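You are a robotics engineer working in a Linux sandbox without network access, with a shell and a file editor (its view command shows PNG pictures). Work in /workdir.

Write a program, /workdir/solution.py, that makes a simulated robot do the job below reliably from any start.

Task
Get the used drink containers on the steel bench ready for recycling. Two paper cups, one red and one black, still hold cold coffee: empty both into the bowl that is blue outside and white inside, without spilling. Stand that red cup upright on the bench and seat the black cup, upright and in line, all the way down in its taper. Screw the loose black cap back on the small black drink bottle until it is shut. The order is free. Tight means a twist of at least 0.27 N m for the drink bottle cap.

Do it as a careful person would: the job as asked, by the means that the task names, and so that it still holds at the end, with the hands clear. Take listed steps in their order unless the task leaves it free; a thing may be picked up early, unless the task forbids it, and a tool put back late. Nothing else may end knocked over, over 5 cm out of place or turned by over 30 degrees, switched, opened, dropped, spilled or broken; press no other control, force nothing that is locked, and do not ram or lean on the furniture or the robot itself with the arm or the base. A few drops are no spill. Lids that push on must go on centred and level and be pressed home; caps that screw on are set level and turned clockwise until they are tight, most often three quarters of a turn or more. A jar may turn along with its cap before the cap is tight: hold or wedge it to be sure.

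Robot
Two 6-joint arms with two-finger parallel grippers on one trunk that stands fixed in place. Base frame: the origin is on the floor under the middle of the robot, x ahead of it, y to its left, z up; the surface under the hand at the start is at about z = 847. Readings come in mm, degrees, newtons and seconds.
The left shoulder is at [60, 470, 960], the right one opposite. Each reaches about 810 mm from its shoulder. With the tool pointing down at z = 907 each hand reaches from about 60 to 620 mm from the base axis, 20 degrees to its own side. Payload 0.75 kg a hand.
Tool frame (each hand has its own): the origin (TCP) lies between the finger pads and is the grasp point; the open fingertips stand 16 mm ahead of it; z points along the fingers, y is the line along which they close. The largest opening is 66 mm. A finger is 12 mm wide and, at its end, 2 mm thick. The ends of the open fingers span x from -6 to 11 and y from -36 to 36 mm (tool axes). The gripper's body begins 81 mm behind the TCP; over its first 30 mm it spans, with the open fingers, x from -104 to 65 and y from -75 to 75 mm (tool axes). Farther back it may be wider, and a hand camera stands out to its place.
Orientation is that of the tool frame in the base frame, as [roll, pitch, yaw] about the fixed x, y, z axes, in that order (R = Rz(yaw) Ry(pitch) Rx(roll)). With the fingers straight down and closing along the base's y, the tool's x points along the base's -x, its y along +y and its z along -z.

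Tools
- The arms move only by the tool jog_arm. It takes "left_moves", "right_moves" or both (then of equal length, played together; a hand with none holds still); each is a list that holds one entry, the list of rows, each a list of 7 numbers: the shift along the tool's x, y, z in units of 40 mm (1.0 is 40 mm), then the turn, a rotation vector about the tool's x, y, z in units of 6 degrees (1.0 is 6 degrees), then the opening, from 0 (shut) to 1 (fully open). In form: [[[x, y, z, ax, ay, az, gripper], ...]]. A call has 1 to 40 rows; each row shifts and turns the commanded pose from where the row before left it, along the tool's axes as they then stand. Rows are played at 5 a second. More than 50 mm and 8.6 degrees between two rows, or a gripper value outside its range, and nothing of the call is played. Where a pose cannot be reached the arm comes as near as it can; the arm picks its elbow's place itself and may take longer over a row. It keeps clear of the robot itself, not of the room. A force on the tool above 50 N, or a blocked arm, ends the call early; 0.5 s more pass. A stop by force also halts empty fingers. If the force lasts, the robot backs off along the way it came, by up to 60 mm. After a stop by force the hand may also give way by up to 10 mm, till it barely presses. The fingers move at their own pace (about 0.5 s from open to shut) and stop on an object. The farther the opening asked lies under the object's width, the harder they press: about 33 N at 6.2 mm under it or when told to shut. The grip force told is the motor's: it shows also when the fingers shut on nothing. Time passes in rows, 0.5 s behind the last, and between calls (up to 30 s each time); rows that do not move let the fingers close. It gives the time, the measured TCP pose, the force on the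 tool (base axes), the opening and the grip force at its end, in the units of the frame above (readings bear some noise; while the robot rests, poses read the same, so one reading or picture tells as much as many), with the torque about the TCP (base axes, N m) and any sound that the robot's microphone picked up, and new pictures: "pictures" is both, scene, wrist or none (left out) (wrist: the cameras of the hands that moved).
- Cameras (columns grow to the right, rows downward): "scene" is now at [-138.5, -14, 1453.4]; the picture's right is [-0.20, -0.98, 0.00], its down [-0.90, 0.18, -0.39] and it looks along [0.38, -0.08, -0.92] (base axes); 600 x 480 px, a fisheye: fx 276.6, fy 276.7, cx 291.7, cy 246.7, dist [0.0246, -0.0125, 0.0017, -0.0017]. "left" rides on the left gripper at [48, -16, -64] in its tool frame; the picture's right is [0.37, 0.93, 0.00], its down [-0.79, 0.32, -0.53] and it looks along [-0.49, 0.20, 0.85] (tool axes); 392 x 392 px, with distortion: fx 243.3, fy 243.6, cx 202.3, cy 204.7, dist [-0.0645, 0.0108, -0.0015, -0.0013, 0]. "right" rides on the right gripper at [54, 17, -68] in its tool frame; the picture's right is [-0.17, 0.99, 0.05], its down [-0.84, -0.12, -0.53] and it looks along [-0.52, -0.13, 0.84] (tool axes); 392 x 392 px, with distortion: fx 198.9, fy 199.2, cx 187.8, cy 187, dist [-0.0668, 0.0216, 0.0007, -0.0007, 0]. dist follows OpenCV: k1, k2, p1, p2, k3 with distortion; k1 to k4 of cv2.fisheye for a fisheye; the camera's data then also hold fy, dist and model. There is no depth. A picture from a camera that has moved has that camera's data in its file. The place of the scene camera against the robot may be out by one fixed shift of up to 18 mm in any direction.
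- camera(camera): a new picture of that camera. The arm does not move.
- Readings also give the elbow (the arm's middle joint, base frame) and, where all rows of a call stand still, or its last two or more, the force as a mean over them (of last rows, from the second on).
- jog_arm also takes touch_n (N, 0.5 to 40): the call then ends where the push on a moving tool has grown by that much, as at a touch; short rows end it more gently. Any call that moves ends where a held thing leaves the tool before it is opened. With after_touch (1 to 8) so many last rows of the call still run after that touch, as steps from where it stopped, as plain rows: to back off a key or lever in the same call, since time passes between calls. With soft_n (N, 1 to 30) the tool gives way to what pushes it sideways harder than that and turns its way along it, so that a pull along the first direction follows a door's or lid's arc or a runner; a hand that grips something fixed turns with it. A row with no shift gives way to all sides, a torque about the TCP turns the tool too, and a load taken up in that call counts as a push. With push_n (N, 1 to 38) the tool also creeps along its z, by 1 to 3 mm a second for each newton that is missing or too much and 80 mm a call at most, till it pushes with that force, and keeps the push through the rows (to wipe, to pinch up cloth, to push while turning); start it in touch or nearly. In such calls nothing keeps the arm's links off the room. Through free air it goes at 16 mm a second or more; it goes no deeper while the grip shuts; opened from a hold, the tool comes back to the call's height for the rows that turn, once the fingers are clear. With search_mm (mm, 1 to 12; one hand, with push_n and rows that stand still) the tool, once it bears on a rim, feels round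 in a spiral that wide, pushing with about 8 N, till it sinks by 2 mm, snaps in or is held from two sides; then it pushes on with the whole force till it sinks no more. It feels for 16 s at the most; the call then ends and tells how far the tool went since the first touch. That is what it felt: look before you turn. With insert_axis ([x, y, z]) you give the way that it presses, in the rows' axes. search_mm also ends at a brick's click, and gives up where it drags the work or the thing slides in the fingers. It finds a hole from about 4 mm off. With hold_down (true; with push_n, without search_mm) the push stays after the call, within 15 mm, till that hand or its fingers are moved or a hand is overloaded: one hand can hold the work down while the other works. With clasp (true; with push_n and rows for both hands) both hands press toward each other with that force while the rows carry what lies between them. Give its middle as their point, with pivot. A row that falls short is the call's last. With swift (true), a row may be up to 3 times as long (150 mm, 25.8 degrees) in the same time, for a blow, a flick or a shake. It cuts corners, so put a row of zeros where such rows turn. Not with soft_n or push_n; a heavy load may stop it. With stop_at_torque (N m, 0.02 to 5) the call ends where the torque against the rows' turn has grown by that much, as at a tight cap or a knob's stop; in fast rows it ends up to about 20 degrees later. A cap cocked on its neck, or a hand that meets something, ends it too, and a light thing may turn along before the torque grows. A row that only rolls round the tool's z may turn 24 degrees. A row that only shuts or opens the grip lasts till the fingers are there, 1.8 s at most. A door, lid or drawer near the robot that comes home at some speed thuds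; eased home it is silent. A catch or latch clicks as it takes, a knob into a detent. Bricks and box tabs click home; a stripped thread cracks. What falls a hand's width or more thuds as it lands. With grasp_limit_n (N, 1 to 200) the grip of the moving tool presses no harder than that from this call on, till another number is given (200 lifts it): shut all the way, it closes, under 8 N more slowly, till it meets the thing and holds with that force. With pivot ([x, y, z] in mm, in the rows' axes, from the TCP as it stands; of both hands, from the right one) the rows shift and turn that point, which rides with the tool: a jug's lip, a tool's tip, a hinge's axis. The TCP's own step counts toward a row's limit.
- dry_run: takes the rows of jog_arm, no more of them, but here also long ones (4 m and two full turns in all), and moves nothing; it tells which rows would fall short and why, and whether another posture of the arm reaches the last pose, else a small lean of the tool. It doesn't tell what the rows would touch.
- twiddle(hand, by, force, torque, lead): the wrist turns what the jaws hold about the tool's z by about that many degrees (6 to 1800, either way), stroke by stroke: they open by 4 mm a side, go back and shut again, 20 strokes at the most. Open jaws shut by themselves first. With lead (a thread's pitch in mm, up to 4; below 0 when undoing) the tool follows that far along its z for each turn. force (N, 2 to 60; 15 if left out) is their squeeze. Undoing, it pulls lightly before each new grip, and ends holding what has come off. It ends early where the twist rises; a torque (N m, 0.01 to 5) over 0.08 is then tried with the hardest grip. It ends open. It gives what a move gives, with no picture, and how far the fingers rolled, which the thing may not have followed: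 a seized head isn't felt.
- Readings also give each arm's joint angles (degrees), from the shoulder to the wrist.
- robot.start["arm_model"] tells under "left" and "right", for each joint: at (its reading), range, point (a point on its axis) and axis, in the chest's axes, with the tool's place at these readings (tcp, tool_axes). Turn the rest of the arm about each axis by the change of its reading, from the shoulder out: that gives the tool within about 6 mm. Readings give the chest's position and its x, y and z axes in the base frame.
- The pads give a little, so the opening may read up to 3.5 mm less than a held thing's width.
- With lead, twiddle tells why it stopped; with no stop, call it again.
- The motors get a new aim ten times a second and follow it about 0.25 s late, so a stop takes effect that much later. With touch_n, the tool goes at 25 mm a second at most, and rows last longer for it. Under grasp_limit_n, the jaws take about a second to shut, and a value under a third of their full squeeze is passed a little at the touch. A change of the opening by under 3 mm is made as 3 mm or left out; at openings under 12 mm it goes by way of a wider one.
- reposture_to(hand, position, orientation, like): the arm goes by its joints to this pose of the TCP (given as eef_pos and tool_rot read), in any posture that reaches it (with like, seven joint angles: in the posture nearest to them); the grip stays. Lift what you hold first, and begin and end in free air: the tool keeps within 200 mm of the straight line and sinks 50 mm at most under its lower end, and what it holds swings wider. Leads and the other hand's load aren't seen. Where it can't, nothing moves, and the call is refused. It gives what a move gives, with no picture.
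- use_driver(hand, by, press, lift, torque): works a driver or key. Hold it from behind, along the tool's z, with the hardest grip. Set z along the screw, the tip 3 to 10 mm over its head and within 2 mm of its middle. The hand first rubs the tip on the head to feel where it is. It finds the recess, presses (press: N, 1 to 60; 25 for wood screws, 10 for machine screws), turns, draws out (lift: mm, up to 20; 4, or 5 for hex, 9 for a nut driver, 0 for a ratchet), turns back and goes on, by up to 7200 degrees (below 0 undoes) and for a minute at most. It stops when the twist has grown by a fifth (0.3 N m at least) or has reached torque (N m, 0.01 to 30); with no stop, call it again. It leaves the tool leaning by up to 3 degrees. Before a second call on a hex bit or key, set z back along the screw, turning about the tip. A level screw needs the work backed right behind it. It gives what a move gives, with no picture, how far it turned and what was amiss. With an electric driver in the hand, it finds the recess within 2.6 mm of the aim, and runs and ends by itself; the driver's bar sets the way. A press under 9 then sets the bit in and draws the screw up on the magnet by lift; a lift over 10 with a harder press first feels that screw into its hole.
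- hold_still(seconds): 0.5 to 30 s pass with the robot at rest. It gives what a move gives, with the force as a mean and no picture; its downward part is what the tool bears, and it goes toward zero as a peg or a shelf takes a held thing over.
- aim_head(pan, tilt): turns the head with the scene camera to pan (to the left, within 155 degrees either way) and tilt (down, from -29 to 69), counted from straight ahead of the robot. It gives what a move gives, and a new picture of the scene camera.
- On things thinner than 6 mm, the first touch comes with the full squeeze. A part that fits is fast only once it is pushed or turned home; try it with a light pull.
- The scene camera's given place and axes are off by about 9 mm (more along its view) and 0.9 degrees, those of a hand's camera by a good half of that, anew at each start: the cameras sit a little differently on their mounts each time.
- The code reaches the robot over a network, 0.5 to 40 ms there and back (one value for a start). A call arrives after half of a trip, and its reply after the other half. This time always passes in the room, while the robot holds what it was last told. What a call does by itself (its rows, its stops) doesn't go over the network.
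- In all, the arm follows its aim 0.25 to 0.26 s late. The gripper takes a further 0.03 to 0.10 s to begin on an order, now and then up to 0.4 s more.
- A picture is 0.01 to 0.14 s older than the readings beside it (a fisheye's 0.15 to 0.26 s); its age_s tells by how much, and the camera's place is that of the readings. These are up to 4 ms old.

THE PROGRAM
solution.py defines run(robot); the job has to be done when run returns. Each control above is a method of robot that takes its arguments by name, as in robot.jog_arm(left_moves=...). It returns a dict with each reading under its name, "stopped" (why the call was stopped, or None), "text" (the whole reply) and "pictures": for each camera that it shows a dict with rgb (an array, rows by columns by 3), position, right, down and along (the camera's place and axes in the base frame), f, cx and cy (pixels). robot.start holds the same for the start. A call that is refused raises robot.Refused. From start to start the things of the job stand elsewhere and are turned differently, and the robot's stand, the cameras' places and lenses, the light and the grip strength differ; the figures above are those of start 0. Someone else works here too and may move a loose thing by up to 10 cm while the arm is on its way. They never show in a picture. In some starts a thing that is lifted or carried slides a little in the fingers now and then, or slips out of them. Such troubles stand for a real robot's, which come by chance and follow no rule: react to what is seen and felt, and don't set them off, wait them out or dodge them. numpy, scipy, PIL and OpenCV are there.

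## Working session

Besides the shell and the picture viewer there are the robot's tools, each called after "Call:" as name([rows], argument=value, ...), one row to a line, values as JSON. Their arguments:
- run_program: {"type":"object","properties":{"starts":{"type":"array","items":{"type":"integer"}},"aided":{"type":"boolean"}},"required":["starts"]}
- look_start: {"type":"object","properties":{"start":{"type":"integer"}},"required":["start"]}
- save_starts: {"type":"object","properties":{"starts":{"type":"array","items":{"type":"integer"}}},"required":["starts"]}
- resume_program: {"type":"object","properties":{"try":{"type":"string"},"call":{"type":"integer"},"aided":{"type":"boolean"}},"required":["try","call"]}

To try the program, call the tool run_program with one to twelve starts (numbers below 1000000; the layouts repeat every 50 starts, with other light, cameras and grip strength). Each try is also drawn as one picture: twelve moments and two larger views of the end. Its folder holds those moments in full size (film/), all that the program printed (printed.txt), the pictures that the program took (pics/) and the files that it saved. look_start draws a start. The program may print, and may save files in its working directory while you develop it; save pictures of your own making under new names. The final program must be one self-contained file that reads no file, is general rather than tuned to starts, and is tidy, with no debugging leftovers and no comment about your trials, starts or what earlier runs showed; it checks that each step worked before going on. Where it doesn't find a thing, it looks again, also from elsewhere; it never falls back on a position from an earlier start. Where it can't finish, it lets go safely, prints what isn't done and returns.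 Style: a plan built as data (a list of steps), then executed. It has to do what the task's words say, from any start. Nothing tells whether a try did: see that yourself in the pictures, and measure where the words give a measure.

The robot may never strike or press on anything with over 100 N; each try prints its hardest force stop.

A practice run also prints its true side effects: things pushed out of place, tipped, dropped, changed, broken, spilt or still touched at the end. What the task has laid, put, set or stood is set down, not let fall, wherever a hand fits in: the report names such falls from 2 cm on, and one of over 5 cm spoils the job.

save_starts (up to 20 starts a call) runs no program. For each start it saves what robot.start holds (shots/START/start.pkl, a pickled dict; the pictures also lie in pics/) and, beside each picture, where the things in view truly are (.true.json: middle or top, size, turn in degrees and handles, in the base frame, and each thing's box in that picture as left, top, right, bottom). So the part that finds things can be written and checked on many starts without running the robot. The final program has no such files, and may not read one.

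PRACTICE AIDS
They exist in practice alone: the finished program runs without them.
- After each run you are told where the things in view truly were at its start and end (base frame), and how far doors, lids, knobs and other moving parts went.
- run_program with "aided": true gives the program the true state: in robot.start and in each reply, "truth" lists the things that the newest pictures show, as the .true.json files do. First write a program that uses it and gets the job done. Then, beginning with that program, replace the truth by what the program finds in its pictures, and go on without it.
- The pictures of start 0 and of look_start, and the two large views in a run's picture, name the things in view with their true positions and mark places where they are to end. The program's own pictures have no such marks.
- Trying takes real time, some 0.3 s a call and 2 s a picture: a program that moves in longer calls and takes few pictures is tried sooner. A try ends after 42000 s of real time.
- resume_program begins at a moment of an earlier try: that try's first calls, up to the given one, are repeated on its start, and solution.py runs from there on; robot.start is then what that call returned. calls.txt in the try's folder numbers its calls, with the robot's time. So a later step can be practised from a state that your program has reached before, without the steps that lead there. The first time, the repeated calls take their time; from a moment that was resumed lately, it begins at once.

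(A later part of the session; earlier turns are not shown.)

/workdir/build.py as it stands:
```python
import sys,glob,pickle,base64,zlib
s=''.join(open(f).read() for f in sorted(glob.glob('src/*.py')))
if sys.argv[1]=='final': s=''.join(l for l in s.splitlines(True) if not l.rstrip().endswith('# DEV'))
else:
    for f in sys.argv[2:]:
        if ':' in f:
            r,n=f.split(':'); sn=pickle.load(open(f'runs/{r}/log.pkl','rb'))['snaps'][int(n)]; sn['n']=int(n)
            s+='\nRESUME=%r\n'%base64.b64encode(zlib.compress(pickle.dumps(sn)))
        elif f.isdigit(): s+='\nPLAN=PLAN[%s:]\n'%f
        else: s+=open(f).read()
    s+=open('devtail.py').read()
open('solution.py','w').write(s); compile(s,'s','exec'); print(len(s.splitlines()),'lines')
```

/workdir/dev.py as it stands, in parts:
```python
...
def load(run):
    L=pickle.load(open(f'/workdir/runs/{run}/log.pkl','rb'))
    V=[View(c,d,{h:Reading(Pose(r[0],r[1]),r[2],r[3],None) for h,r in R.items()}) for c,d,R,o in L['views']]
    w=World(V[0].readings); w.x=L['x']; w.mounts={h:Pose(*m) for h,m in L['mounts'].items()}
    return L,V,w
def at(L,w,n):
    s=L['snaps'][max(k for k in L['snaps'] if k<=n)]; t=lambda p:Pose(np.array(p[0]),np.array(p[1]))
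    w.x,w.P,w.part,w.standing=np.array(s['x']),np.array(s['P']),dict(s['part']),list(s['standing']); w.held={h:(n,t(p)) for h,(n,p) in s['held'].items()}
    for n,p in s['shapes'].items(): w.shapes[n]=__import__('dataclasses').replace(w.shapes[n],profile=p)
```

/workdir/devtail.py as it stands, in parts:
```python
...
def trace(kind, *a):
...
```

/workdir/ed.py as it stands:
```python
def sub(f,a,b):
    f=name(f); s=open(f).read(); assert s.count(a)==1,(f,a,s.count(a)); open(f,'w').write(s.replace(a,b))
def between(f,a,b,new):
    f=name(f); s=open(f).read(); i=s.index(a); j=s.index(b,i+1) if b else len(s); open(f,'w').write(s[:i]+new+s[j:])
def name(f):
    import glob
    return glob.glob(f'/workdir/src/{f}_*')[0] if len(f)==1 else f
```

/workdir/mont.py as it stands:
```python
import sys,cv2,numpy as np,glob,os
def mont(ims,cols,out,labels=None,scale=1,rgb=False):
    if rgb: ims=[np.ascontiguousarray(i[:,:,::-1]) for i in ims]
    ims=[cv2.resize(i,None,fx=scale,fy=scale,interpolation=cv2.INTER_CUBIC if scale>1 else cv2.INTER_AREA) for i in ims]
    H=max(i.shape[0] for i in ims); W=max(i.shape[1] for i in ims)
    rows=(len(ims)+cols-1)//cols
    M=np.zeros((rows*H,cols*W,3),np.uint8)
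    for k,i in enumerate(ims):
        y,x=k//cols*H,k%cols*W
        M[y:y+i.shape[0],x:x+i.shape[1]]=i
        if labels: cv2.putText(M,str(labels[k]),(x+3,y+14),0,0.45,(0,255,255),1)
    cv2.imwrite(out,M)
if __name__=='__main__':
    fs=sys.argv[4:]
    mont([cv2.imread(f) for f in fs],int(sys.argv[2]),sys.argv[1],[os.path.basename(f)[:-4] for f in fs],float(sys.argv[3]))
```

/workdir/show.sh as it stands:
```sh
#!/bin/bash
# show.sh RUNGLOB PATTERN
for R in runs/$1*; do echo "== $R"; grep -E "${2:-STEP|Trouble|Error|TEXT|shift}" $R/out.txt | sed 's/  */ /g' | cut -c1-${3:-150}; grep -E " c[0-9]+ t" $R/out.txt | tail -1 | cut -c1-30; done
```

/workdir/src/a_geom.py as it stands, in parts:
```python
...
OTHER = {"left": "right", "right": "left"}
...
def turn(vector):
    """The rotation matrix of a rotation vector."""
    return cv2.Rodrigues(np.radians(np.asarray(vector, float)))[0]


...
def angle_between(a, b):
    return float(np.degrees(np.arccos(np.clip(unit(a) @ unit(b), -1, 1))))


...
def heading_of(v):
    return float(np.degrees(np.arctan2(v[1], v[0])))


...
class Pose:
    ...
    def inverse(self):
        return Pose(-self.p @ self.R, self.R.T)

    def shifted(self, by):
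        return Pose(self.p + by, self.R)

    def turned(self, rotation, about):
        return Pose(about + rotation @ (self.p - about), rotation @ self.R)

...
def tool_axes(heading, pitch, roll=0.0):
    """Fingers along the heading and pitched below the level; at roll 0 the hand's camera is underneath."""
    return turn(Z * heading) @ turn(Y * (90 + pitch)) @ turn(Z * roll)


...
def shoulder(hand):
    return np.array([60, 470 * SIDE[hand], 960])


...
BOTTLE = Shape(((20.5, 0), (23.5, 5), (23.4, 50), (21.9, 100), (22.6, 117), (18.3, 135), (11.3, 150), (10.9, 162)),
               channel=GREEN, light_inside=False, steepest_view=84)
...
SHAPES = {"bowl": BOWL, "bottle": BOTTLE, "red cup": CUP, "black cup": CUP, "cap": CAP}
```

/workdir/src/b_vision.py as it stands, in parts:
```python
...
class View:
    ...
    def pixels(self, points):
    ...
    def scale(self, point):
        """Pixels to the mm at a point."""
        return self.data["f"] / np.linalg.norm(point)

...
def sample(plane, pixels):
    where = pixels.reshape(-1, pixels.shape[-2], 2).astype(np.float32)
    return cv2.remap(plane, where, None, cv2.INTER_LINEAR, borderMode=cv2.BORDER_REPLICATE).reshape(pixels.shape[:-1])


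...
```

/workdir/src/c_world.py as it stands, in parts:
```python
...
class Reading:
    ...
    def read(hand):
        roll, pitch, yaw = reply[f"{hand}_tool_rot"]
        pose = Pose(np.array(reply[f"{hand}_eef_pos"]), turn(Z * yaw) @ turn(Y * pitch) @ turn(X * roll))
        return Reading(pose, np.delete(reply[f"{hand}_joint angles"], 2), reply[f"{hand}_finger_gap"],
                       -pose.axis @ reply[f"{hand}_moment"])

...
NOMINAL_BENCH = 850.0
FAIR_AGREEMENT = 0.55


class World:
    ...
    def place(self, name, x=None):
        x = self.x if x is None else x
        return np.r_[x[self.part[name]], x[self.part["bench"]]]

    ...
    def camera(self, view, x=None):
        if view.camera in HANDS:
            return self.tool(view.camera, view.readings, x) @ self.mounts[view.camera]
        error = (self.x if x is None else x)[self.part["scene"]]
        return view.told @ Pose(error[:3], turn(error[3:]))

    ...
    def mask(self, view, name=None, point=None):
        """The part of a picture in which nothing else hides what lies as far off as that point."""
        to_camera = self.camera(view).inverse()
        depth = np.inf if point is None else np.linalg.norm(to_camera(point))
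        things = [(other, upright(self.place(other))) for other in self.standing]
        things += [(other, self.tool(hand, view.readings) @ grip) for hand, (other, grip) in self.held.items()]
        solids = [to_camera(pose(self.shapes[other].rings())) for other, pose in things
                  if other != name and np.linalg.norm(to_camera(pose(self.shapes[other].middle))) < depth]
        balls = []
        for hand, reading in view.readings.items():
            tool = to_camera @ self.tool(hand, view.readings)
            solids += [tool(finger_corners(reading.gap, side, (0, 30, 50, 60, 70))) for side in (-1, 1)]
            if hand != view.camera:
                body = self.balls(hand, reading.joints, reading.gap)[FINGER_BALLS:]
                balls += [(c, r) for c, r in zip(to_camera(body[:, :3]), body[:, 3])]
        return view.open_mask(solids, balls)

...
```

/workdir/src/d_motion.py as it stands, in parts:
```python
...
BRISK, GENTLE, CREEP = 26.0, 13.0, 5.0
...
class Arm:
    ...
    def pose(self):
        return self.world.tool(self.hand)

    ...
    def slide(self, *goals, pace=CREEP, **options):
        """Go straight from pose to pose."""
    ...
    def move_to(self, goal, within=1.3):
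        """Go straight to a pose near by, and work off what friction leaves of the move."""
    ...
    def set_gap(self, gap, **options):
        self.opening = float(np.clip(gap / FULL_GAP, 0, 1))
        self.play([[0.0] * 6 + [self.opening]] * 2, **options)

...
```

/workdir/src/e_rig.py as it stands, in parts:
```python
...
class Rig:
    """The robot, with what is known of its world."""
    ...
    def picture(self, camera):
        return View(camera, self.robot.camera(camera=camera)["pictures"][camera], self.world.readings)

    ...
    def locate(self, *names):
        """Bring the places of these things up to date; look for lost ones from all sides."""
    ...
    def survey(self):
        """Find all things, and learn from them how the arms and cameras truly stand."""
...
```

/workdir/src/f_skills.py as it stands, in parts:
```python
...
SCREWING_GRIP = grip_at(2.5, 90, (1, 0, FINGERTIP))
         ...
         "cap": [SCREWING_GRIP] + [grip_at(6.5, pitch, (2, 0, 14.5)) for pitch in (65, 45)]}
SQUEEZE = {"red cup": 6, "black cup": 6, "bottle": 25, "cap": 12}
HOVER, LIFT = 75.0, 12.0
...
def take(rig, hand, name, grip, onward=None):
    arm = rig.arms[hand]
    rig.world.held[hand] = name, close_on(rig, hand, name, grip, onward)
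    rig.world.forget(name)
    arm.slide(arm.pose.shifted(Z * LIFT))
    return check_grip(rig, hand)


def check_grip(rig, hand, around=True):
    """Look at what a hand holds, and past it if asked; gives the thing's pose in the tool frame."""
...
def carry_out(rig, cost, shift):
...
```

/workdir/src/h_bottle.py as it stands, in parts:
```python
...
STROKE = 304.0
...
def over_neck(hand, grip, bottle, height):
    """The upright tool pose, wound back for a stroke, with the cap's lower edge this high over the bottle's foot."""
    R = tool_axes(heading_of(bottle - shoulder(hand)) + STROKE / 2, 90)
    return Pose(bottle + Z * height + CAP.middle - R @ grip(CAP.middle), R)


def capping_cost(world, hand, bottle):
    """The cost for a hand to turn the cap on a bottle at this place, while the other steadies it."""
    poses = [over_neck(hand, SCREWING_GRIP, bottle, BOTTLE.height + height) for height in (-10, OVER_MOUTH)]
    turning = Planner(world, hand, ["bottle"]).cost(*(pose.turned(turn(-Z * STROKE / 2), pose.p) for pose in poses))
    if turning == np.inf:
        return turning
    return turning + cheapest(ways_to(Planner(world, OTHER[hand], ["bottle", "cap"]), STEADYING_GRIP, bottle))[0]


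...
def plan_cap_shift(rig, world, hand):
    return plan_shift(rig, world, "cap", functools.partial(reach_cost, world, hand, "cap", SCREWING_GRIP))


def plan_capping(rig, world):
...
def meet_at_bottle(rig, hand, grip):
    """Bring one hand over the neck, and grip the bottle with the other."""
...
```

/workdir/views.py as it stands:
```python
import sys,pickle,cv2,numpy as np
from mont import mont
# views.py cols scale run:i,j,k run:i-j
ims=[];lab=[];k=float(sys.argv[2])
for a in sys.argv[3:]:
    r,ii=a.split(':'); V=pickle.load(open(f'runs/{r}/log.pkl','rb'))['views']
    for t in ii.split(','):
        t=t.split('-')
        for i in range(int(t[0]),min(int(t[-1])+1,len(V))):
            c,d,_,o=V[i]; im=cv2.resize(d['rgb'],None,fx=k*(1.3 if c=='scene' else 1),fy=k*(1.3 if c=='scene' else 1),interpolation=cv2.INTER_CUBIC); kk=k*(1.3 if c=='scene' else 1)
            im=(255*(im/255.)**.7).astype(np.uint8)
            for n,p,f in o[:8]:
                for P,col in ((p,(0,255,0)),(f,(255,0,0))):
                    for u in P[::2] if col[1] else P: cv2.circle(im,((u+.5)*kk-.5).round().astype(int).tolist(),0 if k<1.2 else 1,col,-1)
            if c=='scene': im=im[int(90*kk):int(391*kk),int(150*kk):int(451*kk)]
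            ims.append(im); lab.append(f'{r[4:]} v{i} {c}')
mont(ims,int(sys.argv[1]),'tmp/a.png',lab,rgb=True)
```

```bash
cd /workdir; ./show.sh 016 "STEP|Trouble|Error|TEXT|shift|pour|tilt|nested|stack|edge|pull|twist|final|put " 140
```

```text
== runs/016_start1
STEP 0 find the things
 c3 t5 w4/0 aim_head r 0r {'pan': 0, 'tilt': 42} z1160.0 F [ 1.1 -0.1 3.9] gap 66.00 0.20 
STEP 19 empty the red cup
 shift 0.07 red cup None [ 415.1 -172.0 844.0]
 pour right 1.61 [ 9.0 1.0 50.0 10.0]
 pour right 1.69 [ 9.0 1.0 50.0 10.0]
 pour right 1.70 [ 9.0 1.0 50.0 10.0]
 tilt 107.27
STEP 42 stand the red cup on the bench
 put red cup 0.19 [ 425.0 -150.0 844.0]
 Trouble the red cup didn't meet the bench
 put red cup 0.07 [ 415.4 -171.7 845.9]
STEP 70 stand the red cup on the bench
STEP 71 empty the black cup
 shift 1.01 black cup None [319.8 203.6 846.1]
 pour right 1.15 [ 8.9 1.0 58.0 3.0]
 pour right 1.30 [ 8.9 1.0 58.0 3.0]
 pour right 1.27 [ 8.9 1.0 58.0 3.0]
 tilt 109.40
STEP 102 seat the black cup in the red one
 nested [ 2.7 3.3 -7.5]
 stack seen ['bowl', 'bottle', 'red cup', 'cap']
STEP 126 set the cap on the bottle
 shift 2.98 bottle right [ 350.0 -100.0 846.3]
 shift 0.44 cap None [ 425.1 -251.5 846.3]
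STEP 191 probing right
 over [0.0 0.0 0.0] v51 TRUE cap-bottle [-4.0 2.0 88.0] yaw 180.0 9.0 tilt 2 1 est err [-0.3 6.2 -3.7]
 edge 164.23 v52 TRUE cap-bottle [-5.0 1.0 87.0] yaw 180.0 9.0 tilt 2 1 est err [-1.3 6.2 -3.7]
 over [3.0 0.0 0.0] v54 TRUE cap-bottle [-1.0 3.0 91.0] yaw 180.0 9.0 tilt 2 1 est err [-1.3 6.2 -3.7]
 edge 162.11 v55 TRUE cap-bottle [-1.0 3.0 86.0] yaw 180.0 8.0 tilt 2 4 est err [-1.3 5.2 -3.7]
 over [1.5 2.6 0.0] v57 TRUE cap-bottle [-3.0 6.0 90.0] yaw 180.0 8.0 tilt 2 5 est err [-1.3 6.2 -3.7]
 edge 163.97 v58 TRUE cap-bottle [-2.0 7.0 86.0] yaw 180.0 8.0 tilt 1 5 est err [-1.3 5.2 -3.7]
 over [-1.5 2.6 0.0] v60 TRUE cap-bottle [-5.0 6.0 92.0] yaw 180.0 9.0 tilt 1 5 est err [-1.3 6.2 -3.7]
 edge 162.04 v61 TRUE cap-bottle [-6.0 5.0 86.0] yaw 180.0 8.0 tilt 1 6 est err [-1.3 6.2 -3.7]
 over [-3.0 0.0 0.0] v63 TRUE cap-bottle [-12.0 0.0 86.0] yaw 180.0 6.0 tilt 1 10 est err [-0.3 6.2 -3.7]
 edge 170.50 v64 TRUE cap-bottle [-11.0 0.0 86.0] yaw 180.0 6.0 tilt 1 10 est err [-1.3 5.2 -3.7]
 over [-1.5 -2.6 0.0] v66 TRUE cap-bottle [-9.0 -1.0 90.0] yaw 180.0 5.0 tilt 1 10 est err [-0.3 6.2 -3.7]
 edge 160.56 v67 TRUE cap-bottle [-11.0 -3.0 77.0] yaw 180.0 -27.0 tilt 1 59 est err [-2.3 5.2 -3.7]
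 c269 t382 w701/36 r 38r {'stop_at_torque': 0.15} z1012.5 F [5.0 6.8 4.8] gap 30.00 9.90 stopped in row 16 (right hand): the torque grew by 
 turned v68 TRUE cap-bottle [-15.0 20.0 72.0] yaw -179.0 -161.0 tilt 4 75 est err [-0.3 8.2 -4.7]
 pull 13.29
 over [ 1.5 -2.6 0.0] v70 TRUE cap-bottle [ 1.0 -2.0 96.0] yaw -179.0 -75.0 tilt 3 93 est err [-1.3 7.2 -3.7]
 edge 168.14 v71 TRUE cap-bottle [ 0.0 -1.0 95.0] yaw -179.0 -74.0 tilt 0 95 est err [-2.3 5.2 -2.7]
 over [0.0 0.0 0.0] v73 TRUE cap-bottle [-2.0 2.0 95.0] yaw -180.0 -73.0 tilt 1 95 est err [ 0.7 7.2 -3.7]
 edge 169.82 v74 TRUE cap-bottle [-2.0 1.0 94.0] yaw 180.0 -74.0 tilt 1 99 est err [ 1.7 7.2 -3.7]
 over [3.0 0.0 0.0] v76 TRUE cap-bottle [ -3.0 2.0 102.0] yaw 180.0 -73.0 tilt 3 97 est err [ 1.7 8.2 -3.7]
 edge 166.88 v77 TRUE cap-bottle [-1.0 1.0 95.0] yaw -180.0 -74.0 tilt 2 98 est err [ 1.7 8.2 -3.7]
 c330 t450 w824/36 r 38r {'stop_at_torque': 0.15} z1013.3 F [5.6 7.0 7.3] gap 25.20 10.10 stopped in row 3 (right hand): the torque grew by 
 turned v78 TRUE cap-bottle [-1.0 1.0 95.0] yaw -180.0 -80.0 tilt 2 100 est err [ 1.7 8.2 -3.7]
 pull 1.64
STEP 333 tighten the cap
 c341 t461 w844/37 r 2r {'grasp_limit_n': 20} z1009.3 F [-5.5 -4.1 -9.3] gap 0.00 9.10 TEXT heard: thud
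 Trouble the fingers missed the cap
STEP 350 tighten the cap
 shift 0.73 bottle None [ 363.9 -100.8 844.3]
 Trouble the fingers missed the cap
STEP 388 tighten the cap
 shift 0.72 bottle None [ 361.9 -100.6 843.4]
 Trouble the fingers missed the cap
STEP 472 check the result
 final ['bowl', 'bottle', 'red cup']
  c472 t650 w1042/45 reposture
== runs/016_start27
STEP 0 find the things
 c5 t11 w9/1 aim_head r 0r {'pan': 0, 'tilt': 42} z1157.6 F [1.6 1.0 3.9] gap 65.90 0.10 
STEP 21 empty the red cup
 shift 0.16 red cup None [304.3 26.8 843.3]
 pour left 0.73 [-88.3 1.0 58.0 3.0]
 pour left 0.76 [-88.3 1.0 58.0 3.0]
 pour left 0.73 [-88.3 1.0 58.0 3.0]
 tilt 106.07
STEP 44 stand the red cup on the bench
 put red cup 0.18 [304.8 25.7 844.0]
STEP 59 empty the black cup
 shift 0.07 black cup None [324.4 127.6 843.9]
 pour left 0.73 [-88.1 1.0 58.0 3.0]
 pour left 0.79 [-88.1 1.0 58.0 3.0]
 pour left 0.72 [-88.1 1.0 58.0 3.0]
 tilt 105.02
STEP 87 seat the black cup in the red one
 nested [ 1.9 -2.5 -4.6]
 stack seen ['bowl', 'bottle', 'red cup', 'cap']
STEP 116 set the cap on the bottle
 shift 2.66 bottle right [300.0 -75.0 844.7]
 c128 t262 w511/45 r 2r {'grasp_limit_n': 25} z953.9 F [-12.5 -6.0 1.9] gap 38.60 19.20 TEXT heard: crack
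 shift 0.33 cap None [ 367.6 -169.2 844.8]
STEP 183 probing right
 Trouble the cap sits askew in the fingers
 put cap 0.11 [ 400.0 -175.0 844.8]
STEP 202 set the cap on the bottle
 shift 0.76 bottle None [305.8 -90.7 845.0]
 shift 0.08 cap None [ 397.8 -181.9 845.0]
STEP 246 probing right
 over [0.0 0.0 0.0] v61 TRUE cap-bottle [ 0.0 -3.0 90.0] yaw -178.0 -49.0 tilt 0 0 est err [-14.5 -2.2 -0.9]
 edge 162.19 v62 TRUE cap-bottle [ 1.0 -3.0 86.0] yaw -178.0 -49.0 tilt 1 2 est err [-14.5 -3.2 -0.9]
 over [3.0 0.0 0.0] v64 TRUE cap-bottle [ 3.0 -4.0 91.0] yaw -178.0 -50.0 tilt 0 1 est err [-14.5 -3.2 -0.9]
 edge 161.85 v65 TRUE cap-bottle [ 4.0 -3.0 86.0] yaw -178.0 -51.0 tilt 0 3 est err [-14.5 -3.2 -0.9]
 over [1.5 2.6 0.0] v67 TRUE cap-bottle [ 7.0 -1.0 91.0] yaw -178.0 -50.0 tilt 0 3 est err [-14.5 -3.2 -0.9]
 edge 162.63 v68 TRUE cap-bottle [ 7.0 -1.0 86.0] yaw -178.0 -50.0 tilt 0 3 est err [-14.5 -3.2 -0.9]
 over [-1.5 2.6 0.0] v70 TRUE cap-bottle [ 3.0 -2.0 89.0] yaw -178.0 -50.0 tilt 0 3 est err [-14.5 -3.2 -0.9]
 edge 158.13 v71 TRUE cap-bottle [ 4.0 -1.0 81.0] yaw -177.0 -50.0 tilt 3 3 est err [-12.5 -4.2 -1.9]
 turned v72 TRUE cap-bottle [ 2.0 0.0 79.0] yaw -177.0 6.0 tilt 2 1 est err [-11.5 -3.2 -0.9]
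 pull 2.21
STEP 293 tighten the cap
 regrip v74 TRUE cap-bottle [ 2.0 0.0 79.0] yaw -177.0 6.0 tilt 1 1 est err [-12.5 -3.2 -0.9]
 c300 t511 w837/55 r 31r {'stop_at_torque': 0.13} z1017.4 F [-4.5 -4.1 0.3] gap 29.70 19.20 stopped in row 9 (right hand): the torque grew b
 twist -84.20 -0.16
 twist -82.50 0.35
 twist -79.40 0.63
 tight v75 TRUE cap-bottle [ 1.0 -1.0 78.0] yaw -178.0 -52.0 tilt 1 1 est err [-9.5 -1.2 -1.9]
STEP 307 check the result
 final ['bowl', 'bottle']
  c311 t530 w856/55 reposture_
== runs/016_start8
STEP 0 find the things
 c5 t10 w8/1 aim_head r 0r {'pan': 0, 'tilt': 42} z1156.8 F [-0.7 0.6 4.3] gap 66.00 0.00 
STEP 21 empty the red cup
 shift 0.24 red cup None [445.4 -6.9 851.6]
 pour left 1.52 [-8.0 -1.0 50.0 10.0]
 pour left 1.58 [-8.0 -1.0 50.0 10.0]
 pour left 1.53 [-8.0 -1.0 50.0 10.0]
 tilt 106.45
STEP 55 stand the red cup on the bench
 put red cup 0.67 [525.0 150.0 851.6]
STEP 71 empty the black cup
 shift 0.12 black cup None [411.7 158.7 854.9]
 pour left 1.51 [-68.0 1.0 50.0 10.0]
 pour left 1.45 [-68.0 1.0 50.0 10.0]
 pour left 1.38 [-8.0 -1.0 58.0 3.0]
 tilt 107.34
STEP 103 seat the black cup in the red one
 nested [ 1.1 -3.2 -2.9]
 stack seen ['bottle', 'red cup']
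STEP 128 set the cap on the bottle
 shift 6.07 bottle right [400.0 175.0 855.8]
 shift 2.65 cap right [425.0 75.0 855.8]
STEP 238 probing left
 over [0.0 0.0 0.0] v55 TRUE cap-bottle [-1.0 -2.0 84.0] yaw 60.0 76.0 tilt 1 1 est err [ 9.9 -3.2 -1.7]
 edge 162.73 v56 TRUE cap-bottle [-1.0 -1.0 82.0] yaw 60.0 76.0 tilt 1 1 est err [ 7.9 -1.2 0.3]
 over [3.0 0.0 0.0] v58 TRUE cap-bottle [ 0.0 -1.0 82.0] yaw 60.0 76.0 tilt 1 1 est err [ 6.9 -1.2 -5.7]
 edge 163.97 v59 TRUE cap-bottle [-1.0 -1.0 81.0] yaw 60.0 76.0 tilt 1 1 est err [ 4.9 -0.2 -3.7]
 over [1.5 2.6 0.0] v61 TRUE cap-bottle [ 0.0 0.0 84.0] yaw 60.0 76.0 tilt 1 1 est err [ 7.9 -2.2 -7.7]
 c265 t390 w1065/32 l 1r z1038.7 F [ 13.1 -13.0 7.6] gap 30.10 9.50 TEXT heard: crack
 edge 158.44 v62 TRUE cap-bottle [-1.0 0.0 81.0] yaw 60.0 76.0 tilt 1 1 est err [ 5.9 -0.2 -0.7]
 turned v63 TRUE cap-bottle [-1.0 0.0 78.0] yaw 60.0 132.0 tilt 1 1 est err [ 3.9 0.8 -0.7]
 pull 4.59
 over [-1.5 2.6 0.0] v65 TRUE cap-bottle [-5.0 8.0 87.0] yaw 60.0 74.0 tilt 5 1 est err [ 16.9 -6.2 -12.7]
 edge 152.38 v66 TRUE cap-bottle [-6.0 8.0 77.0] yaw 60.0 73.0 tilt 6 6 est err [14.9 -4.2 -6.7]
 turned v67 TRUE cap-bottle [ -3.0 -14.0 78.0] yaw 60.0 127.0 tilt 10 10 est err [20.9 -8.2 -2.7]
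 pull 4.79
 over [-3.0 0.0 0.0] v69 TRUE cap-bottle [-4.0 -1.0 81.0] yaw 61.0 73.0 tilt 3 3 est err [ 23.9 -9.2 -19.7]
 edge 154.79 v70 TRUE cap-bottle [-5.0 1.0 81.0] yaw 61.0 73.0 tilt 3 3 est err [21.9 -8.2 -5.7]
 turned v71 TRUE cap-bottle [ -2.0 -16.0 77.0] yaw 58.0 76.0 tilt 12 12 est err [10.9 -3.2 -2.7]
 c328 t533 w1282/33 l 2r z1023.1 F [ 2.2 -4.8 5.8] gap 8.20 2.50 stopped in row 2 (left hand): the held thing left the tool; the commanded p
 Trouble the cap slipped out of the left hand
STEP 336 set the cap on the bottle
 shift 4.66 bottle None [406.2 196.7 856.3]
 shift inf 0 0
 Trouble the things can't be brought within reach
STEP 338 set the cap on the bottle
 shift 4.98 bottle left [425.0 100.0 856.3]
 Trouble the cap is nowhere to be seen
STEP 389 check the result
 final ['bowl', 'bottle']
  c388 t636 w1399/46 reposture
```

```bash
cd /workdir
grep -h -E "grasp_limit_n': 25" runs/016*/out.txt runs/012*/out.txt | cut -c1-130; python3 views.py 4 0.95 016_start1:49,50,51,52 016_start8:53,54,55,56 016_start27:59,60,61,62
```

```text
  c138 t244 w501/32  r 2r {'grasp_limit_n': 25} z946.4 F [13.6  3.3  0.8] gap 46.50 21.20  
  c191 t324 w593/35  l 2r {'grasp_limit_n': 25} z935.7 F [-9.5 11.2  3.1] gap 45.60 21.50  
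  c374 t517 w902/40  l 2r {'grasp_limit_n': 25} z933.3 F [  9.7 -14.6  -0.8] gap 45.00 21.90  
  c451 t615 w999/45  l 2r {'grasp_limit_n': 25} z932.5 F [ 10.1 -15.0  -0.6] gap 45.30 21.30  
  c128 t262 w511/45  r 2r {'grasp_limit_n': 25} z953.9 F [-12.5  -6.0   1.9] gap 38.60 19.20  TEXT heard: crack
  c183 t350 w614/48  l 2r {'grasp_limit_n': 25} z935.6 F [-0.5  7.7  4.2] gap 40.00 18.70  
  c246 t460 w747/54  l 2r {'grasp_limit_n': 25} z935.5 F [-1.8 13.4  3.5] gap 36.70 19.40  
  c159 t259 w919/29  r 2r {'grasp_limit_n': 25} z966.7 F [-1.8  0.4 -2.2] gap 42.40 19.50  
  c238 t373 w1037/32  r 2r {'grasp_limit_n': 25} z952.2 F [ 5.5  7.7 -1.4] gap 42.30 18.70  
  c348 t579 w1337/44  l 2r {'grasp_limit_n': 25} z953.4 F [-2.6 -0.3  3.9] gap 40.90 19.20  
  c42 t58 w53/8  r 2r {'grasp_limit_n': 25} z958.4 F [-8.9 -9.0  0.5] gap 44.20 19.30  
  c99 t135 w135/9  l 2r {'grasp_limit_n': 25} z934.2 F [ 2.3 -4.2  5.0] gap 43.80 19.40  
```

View /workdir/tmp/a.png

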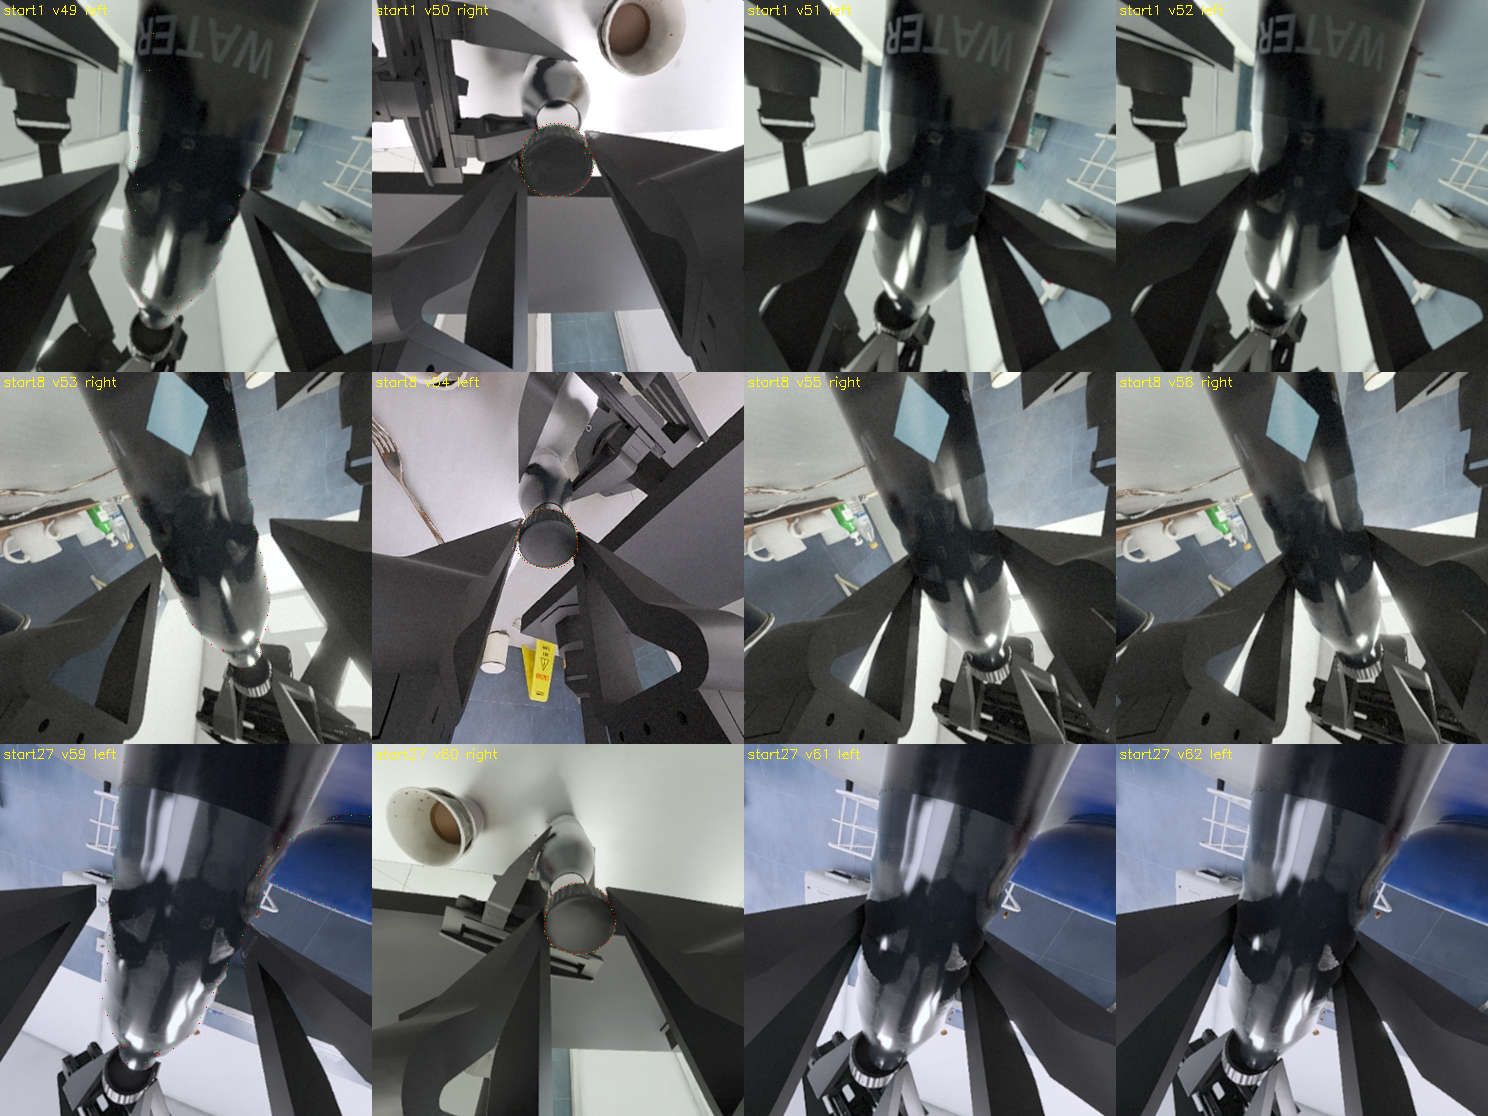

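```bash
cd /workdir && python3 - <<'E'
from dev import *
ims=[];lab=[]
for r,extra in (('016_start1',[50]),('016_start27',[60]),('016_start8',[])):
    L,V,w=load(r)
    import re
    idx={int(m[2]):int(m[1]) for m in re.finditer(r'c(\d+) picture v(\d+)',open(f'runs/{r}/out.txt').read())}
    best={}
    for i,c in idx.items():
        if V[i].camera=='scene': continue
        at(L,w,max(c,22))
        for n in ('red cup','black cup','bowl'):
            if n not in w.standing: continue
            cam=w.camera(V[i]); p=w.place(n)+Z*50; px=V[i].pixels(cam.inverse()(p)); el=90-angle_between(cam.p-p,Z)
            if cam.inverse()(p)[2]>0 and sample(w.mask(V[i],n,p),px[None])[0]>.5 and (px>30).all() and (px<360).all():
                k=(n,0 if c<22 else 1 if c<100 else 2)
                if el>best.get(k,(40,))[0]: best[k]=(el,i,px,V[i].scale(cam.inverse()(p))*SHAPES[n].radius*1.5)
    for k,(el,i,px,s) in sorted(best.items()):
        ims.append(cv2.resize(cv2.getRectSubPix(V[i].data['rgb'],(int(2*s),)*2,px.tolist()),(200,200),interpolation=cv2.INTER_CUBIC)); lab.append(f'{r[9:]} {k[0][:5]} t{k[1]} el{el:.0f}')
mont(ims,7,'tmp/a.png',lab,rgb=True)
E
```

```text
(no output)
```

View /workdir/tmp/a.png

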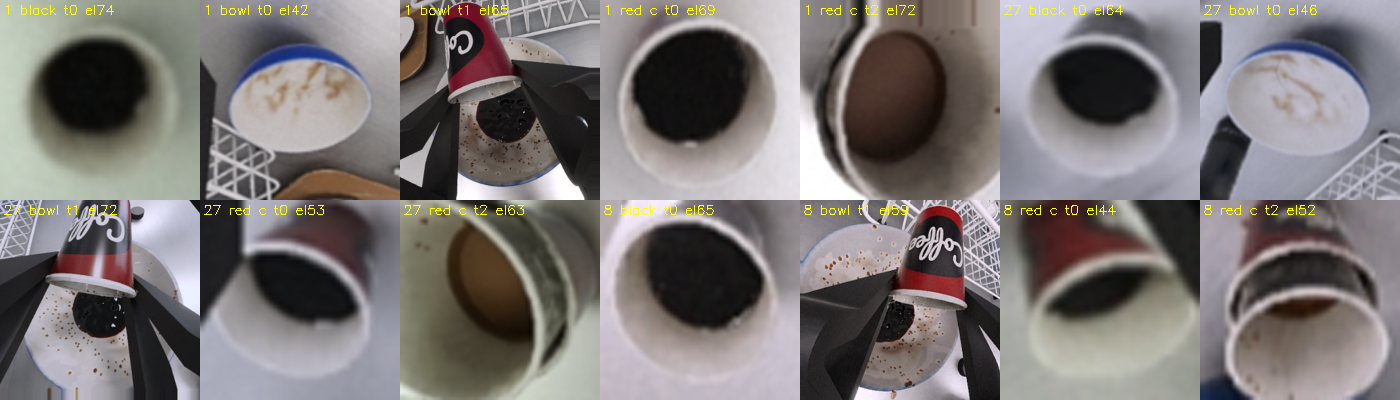

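```bash
cd /workdir; grep -hE "sight.* (left|right) cap" runs/016_start27/out.txt | tail -16 | sed 's/  */ /g' | cut -c1-100; python3 - <<'E'
from dev import *
ims=[];lab=[]
for r,ii in (('016_start1',[50,65]),('016_start27',[49,60]),('016_start8',[54]),('012_start20',[24,25])):
    L,V,w=load(r)
    for i in ii:
        px=V[i].pixels(w.mounts[V[i].camera].inverse()([0,0,35]))
        ims.append(cv2.resize(cv2.getRectSubPix(V[i].data['rgb'],(150,150),px.tolist()),(330,330),interpolation=cv2.INTER_CUBIC)); lab.append(f'{r[9:]} {i}')
mont(ims,4,'tmp/a.png',lab,rgb=True)
E
```

```text
 sight v41 right cap ag 0.96 seen 1.00 chi 2 [ 1.9 -1.8 -2.5 -1.1 -1.0 -0.8] 
 sight v42 right cap ag 0.75 seen 1.00 chi 2 [ 0.5 -0.1 -0.8 -4.3 0.8 0.4] 
 sight v43 right cap ag 0.78 seen 1.00 chi 0 [ 0.4 0.2 -0.5 -1.2 -0.0 -0.0] 
 sight v44 right cap ag 0.77 seen 0.80 chi 0 [-4.5 -1.1 4.6 -0.8 9.1 0.0] 
 sight v48 right cap ag 0.62 seen 0.40 chi 0 [ 0.3 -0.4 -0.9 0.4 2.6 -0.1] 
 sight v49 right cap ag 0.79 seen 0.76 chi 0 [ 0.2 0.4 0.8 -1.0 0.7 0.2] 
 sight v50 right cap ag 1.00 seen 1.00 chi 3 [-1.1 -4.7 -7.7 0.5 -0.6 -0.6] 
 sight v53 right cap ag 1.00 seen 1.00 chi 0 [ 0.3 0.6 -1.3 -1.0 0.2 0.1] 
 sight v54 right cap ag 0.97 seen 1.00 chi 0 [ 0.3 0.9 -2.0 -0.2 -0.2 -0.1] 
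 sight v55 right cap ag 0.99 seen 1.00 chi 0 [-0.2 0.1 -0.2 -0.7 1.0 0.7] 
 sight v56 right cap ag 0.74 seen 0.68 chi 0 [-1.5 -0.1 -0.5 0.0 0.4 0.0] 
 sight v60 right cap ag 0.88 seen 0.33 chi 0 [-0.1 0.0 0.3 -0.5 -0.8 0.0] 
 sight v63 right cap ag 0.58 seen 0.33 chi 0 [-0.1 0.2 0.0 -0.7 -0.3 0.0] 
 sight v66 right cap ag 0.67 seen 0.30 chi 0 [-4.2 -2.3 -0.6 1.2 1.1 -0.0] 
 sight v69 right cap ag 0.75 seen 0.30 chi 0 [ 0.3 0.1 -0.4 1.3 1.5 -0.0] 
 sight v73 right cap ag 0.77 seen 0.33 chi 0 [-3.8 -2.6 -6.3 4.3 2.4 -0.0] 
```

View /workdir/tmp/a.png

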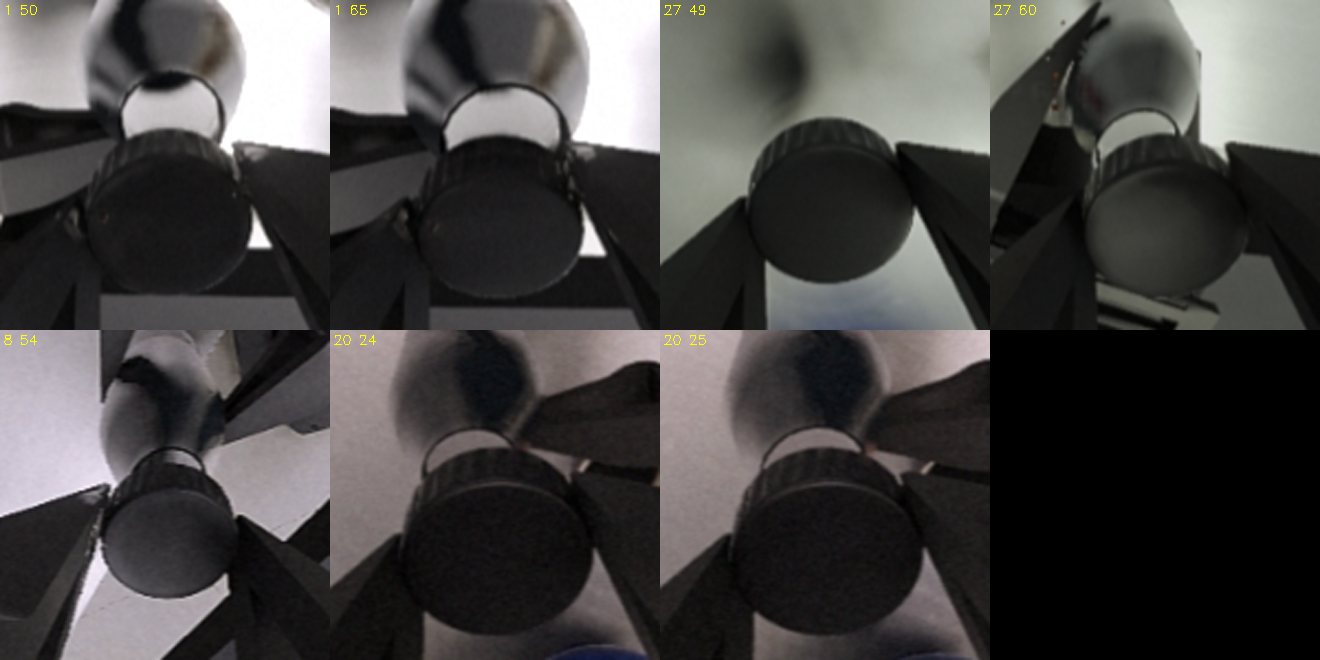

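```bash
cd /workdir && cat > tilt.py <<'E'
import pickle,sys
for r in sys.argv[2:]:
    L=pickle.load(open(f'runs/{r}/log.pkl','rb')); o=[]
    for c,a,x in L['calls']:
        T=[t for t in x.get('truth',[]) if sys.argv[1] in t['name']]
        if T and 'clock' in x and (not o or abs(T[0]['tilt']-o[-1][1])>1): o.append((int(x['clock']),T[0]['tilt'],int(T[0]['centre'][2])))
    print(r,' '.join(f't{a}:{b}°z{c}' for a,b,c in o[:14]))
E
python3 tilt.py cap 016_start27 016_start8 016_start1; grep -B3 -A1 "picture v44" runs/016_start27/out.txt | cut -c1-110;  python3 views.py 4 0.95 016_start27:42-44,55,56,60,66,73
```

```text
016_start27 t4:0°z852 t314:10°z1050 t330:0°z1039 t371:12°z1061 t379:9°z854 t382:0°z852 t466:2°z1013 t516:0°z1005
016_start8 t3:0°z862 t303:3°z875 t304:1°z865 t455:4°z1027 t457:6°z1026 t469:10°z1018 t490:6°z1036 t512:4°z1038 t531:12°z1017 t545:5°z1017 t547:3°z1017 t553:0°z1016 t589:3°z1124 t594:0°z1019
016_start1 t3:0°z853 t337:2°z1015 t338:4°z1015 t352:6°z1015 t356:8°z1015 t357:10°z1015 t372:28°z1011 t373:34°z1010 t373:37°z1010 t374:56°z1006 t375:59°z1006 t382:75°z1002 t403:77°z1027 t407:81°z1027
    settle right [-0.9 -0.1  0.5] 0.30 [ 0.0 -0.2  0.2 -0.0 -0.0  0.0]
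  c162 t304 w558/47  r 2r {'grasp_limit_n': 12} z865.2 F [-13.1 -11.9  -0.1] gap 30.00 10.00  
  c163 t306 w560/47  r 5r  z874.4 F [-0.5 -1.0 -8.3] gap 30.00 9.50  
  c164 picture v44 right
    sight v44 right cap ag 0.77 seen 0.80 chi 0 [-4.5 -1.1  4.6 -0.8  9.1  0.0]  
```

View /workdir/tmp/a.png

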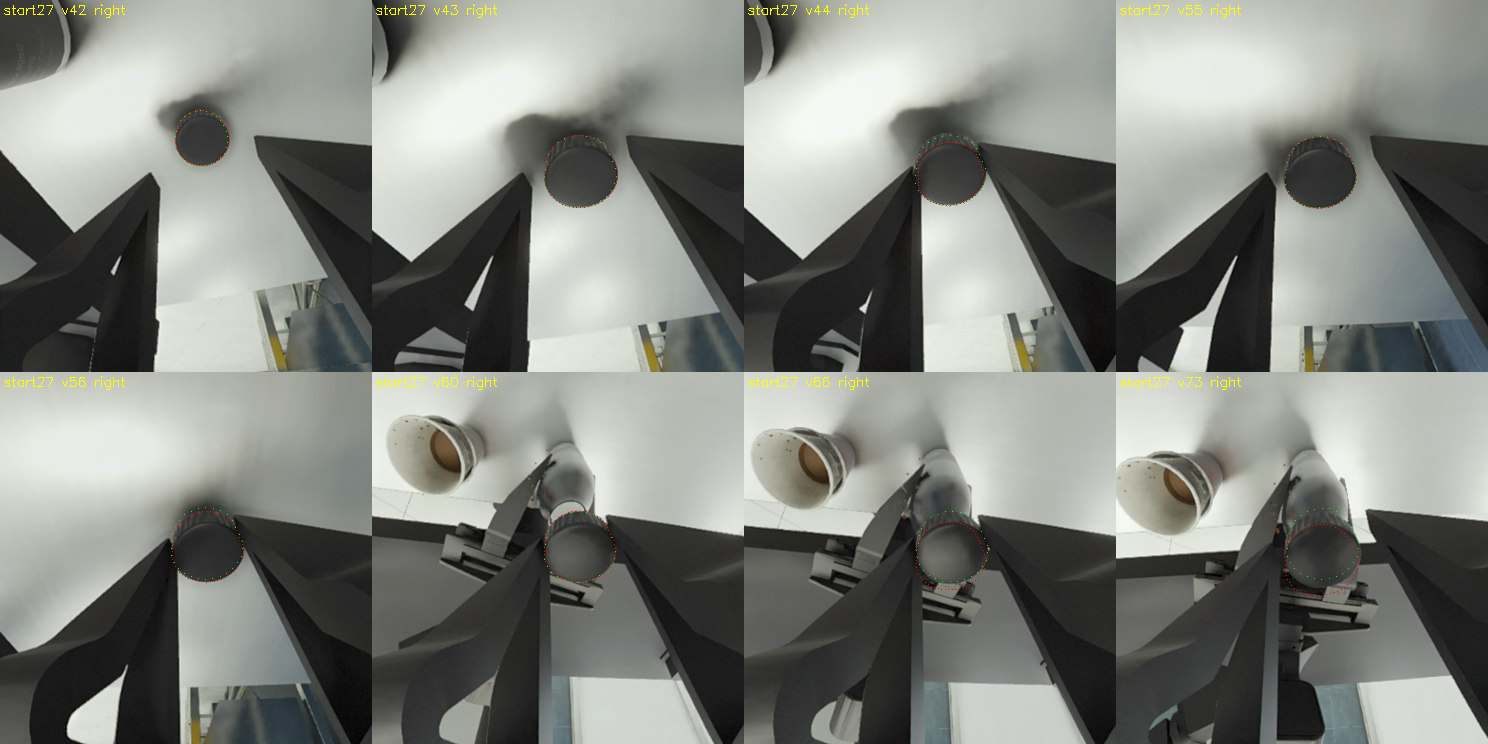

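```bash
cd /workdir && python3 - <<'E'
from ed import *
sub('c','''                balls += [(c, r) for c, r in zip(to_camera(body[:, :3]), body[:, 3])]''','''                balls += [(c, r) for c, r in zip(to_camera(body[:, :3]), body[:, 3])
                          if depth > CLOSE_UP or np.linalg.norm(c) < depth]''')
sub('c','FAIR_AGREEMENT = 0.55\n','FAIR_AGREEMENT = 0.55\nCLOSE_UP = 125.0\n')
sub('f','"bottle": 25, "cap": 12','"bottle": 7, "cap": 18')
sub('h','''    """The upright tool pose, wound back for a stroke, with the cap's lower edge this high over the bottle's foot."""
    R = tool_axes(heading_of(bottle - shoulder(hand)) + STROKE / 2, 90)''','''    """The upright tool pose with the cap's lower edge this high over the bottle's foot."""
    R = tool_axes(heading_of(bottle - shoulder(hand)), 90)''')
sub('h','cost(*(pose.turned(turn(-Z * STROKE / 2), pose.p) for pose in poses))','cost(*poses)')
E
cat > exp_tail.py <<'E'

def run(robot):
    rig=Rig(robot); world=rig.world; rig.survey(); rig.locate("bottle", "cap")
    cost, capping = plan_capping(rig, world)
    carry_out(rig, cost, capping and capping.bottle)
    hand = capping.hand; arm=rig.arms[hand]
    rig.locate("bottle", "cap")
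    carry_out(rig, *plan_cap_shift(rig, world, hand))
    take(rig, hand, "cap", SCREWING_GRIP); arm.slide(arm.pose.shifted(Z*45),pace=GENTLE); grip=check_grip(rig,hand)
    meet_at_bottle(rig, hand, grip); H=rig.arms[OTHER[hand]]
    trace('step','probing',hand)
    for dx,h in ((0,22),(45,15),(28,15),(18,15),(24,6),(0,6)):
        p=over_neck(hand,grip,world.place('bottle'),162+h); arm.move_to(p.shifted(-p.R[:,0]*dx),1.5); rig.picture(hand); trace('over',rig,dx,h)
    for f in (9,11,13,15): H.set_gap(0,grasp_limit_n=f)
E
python3 build.py dev exp_tail.py
```

```text
1753 lines
```

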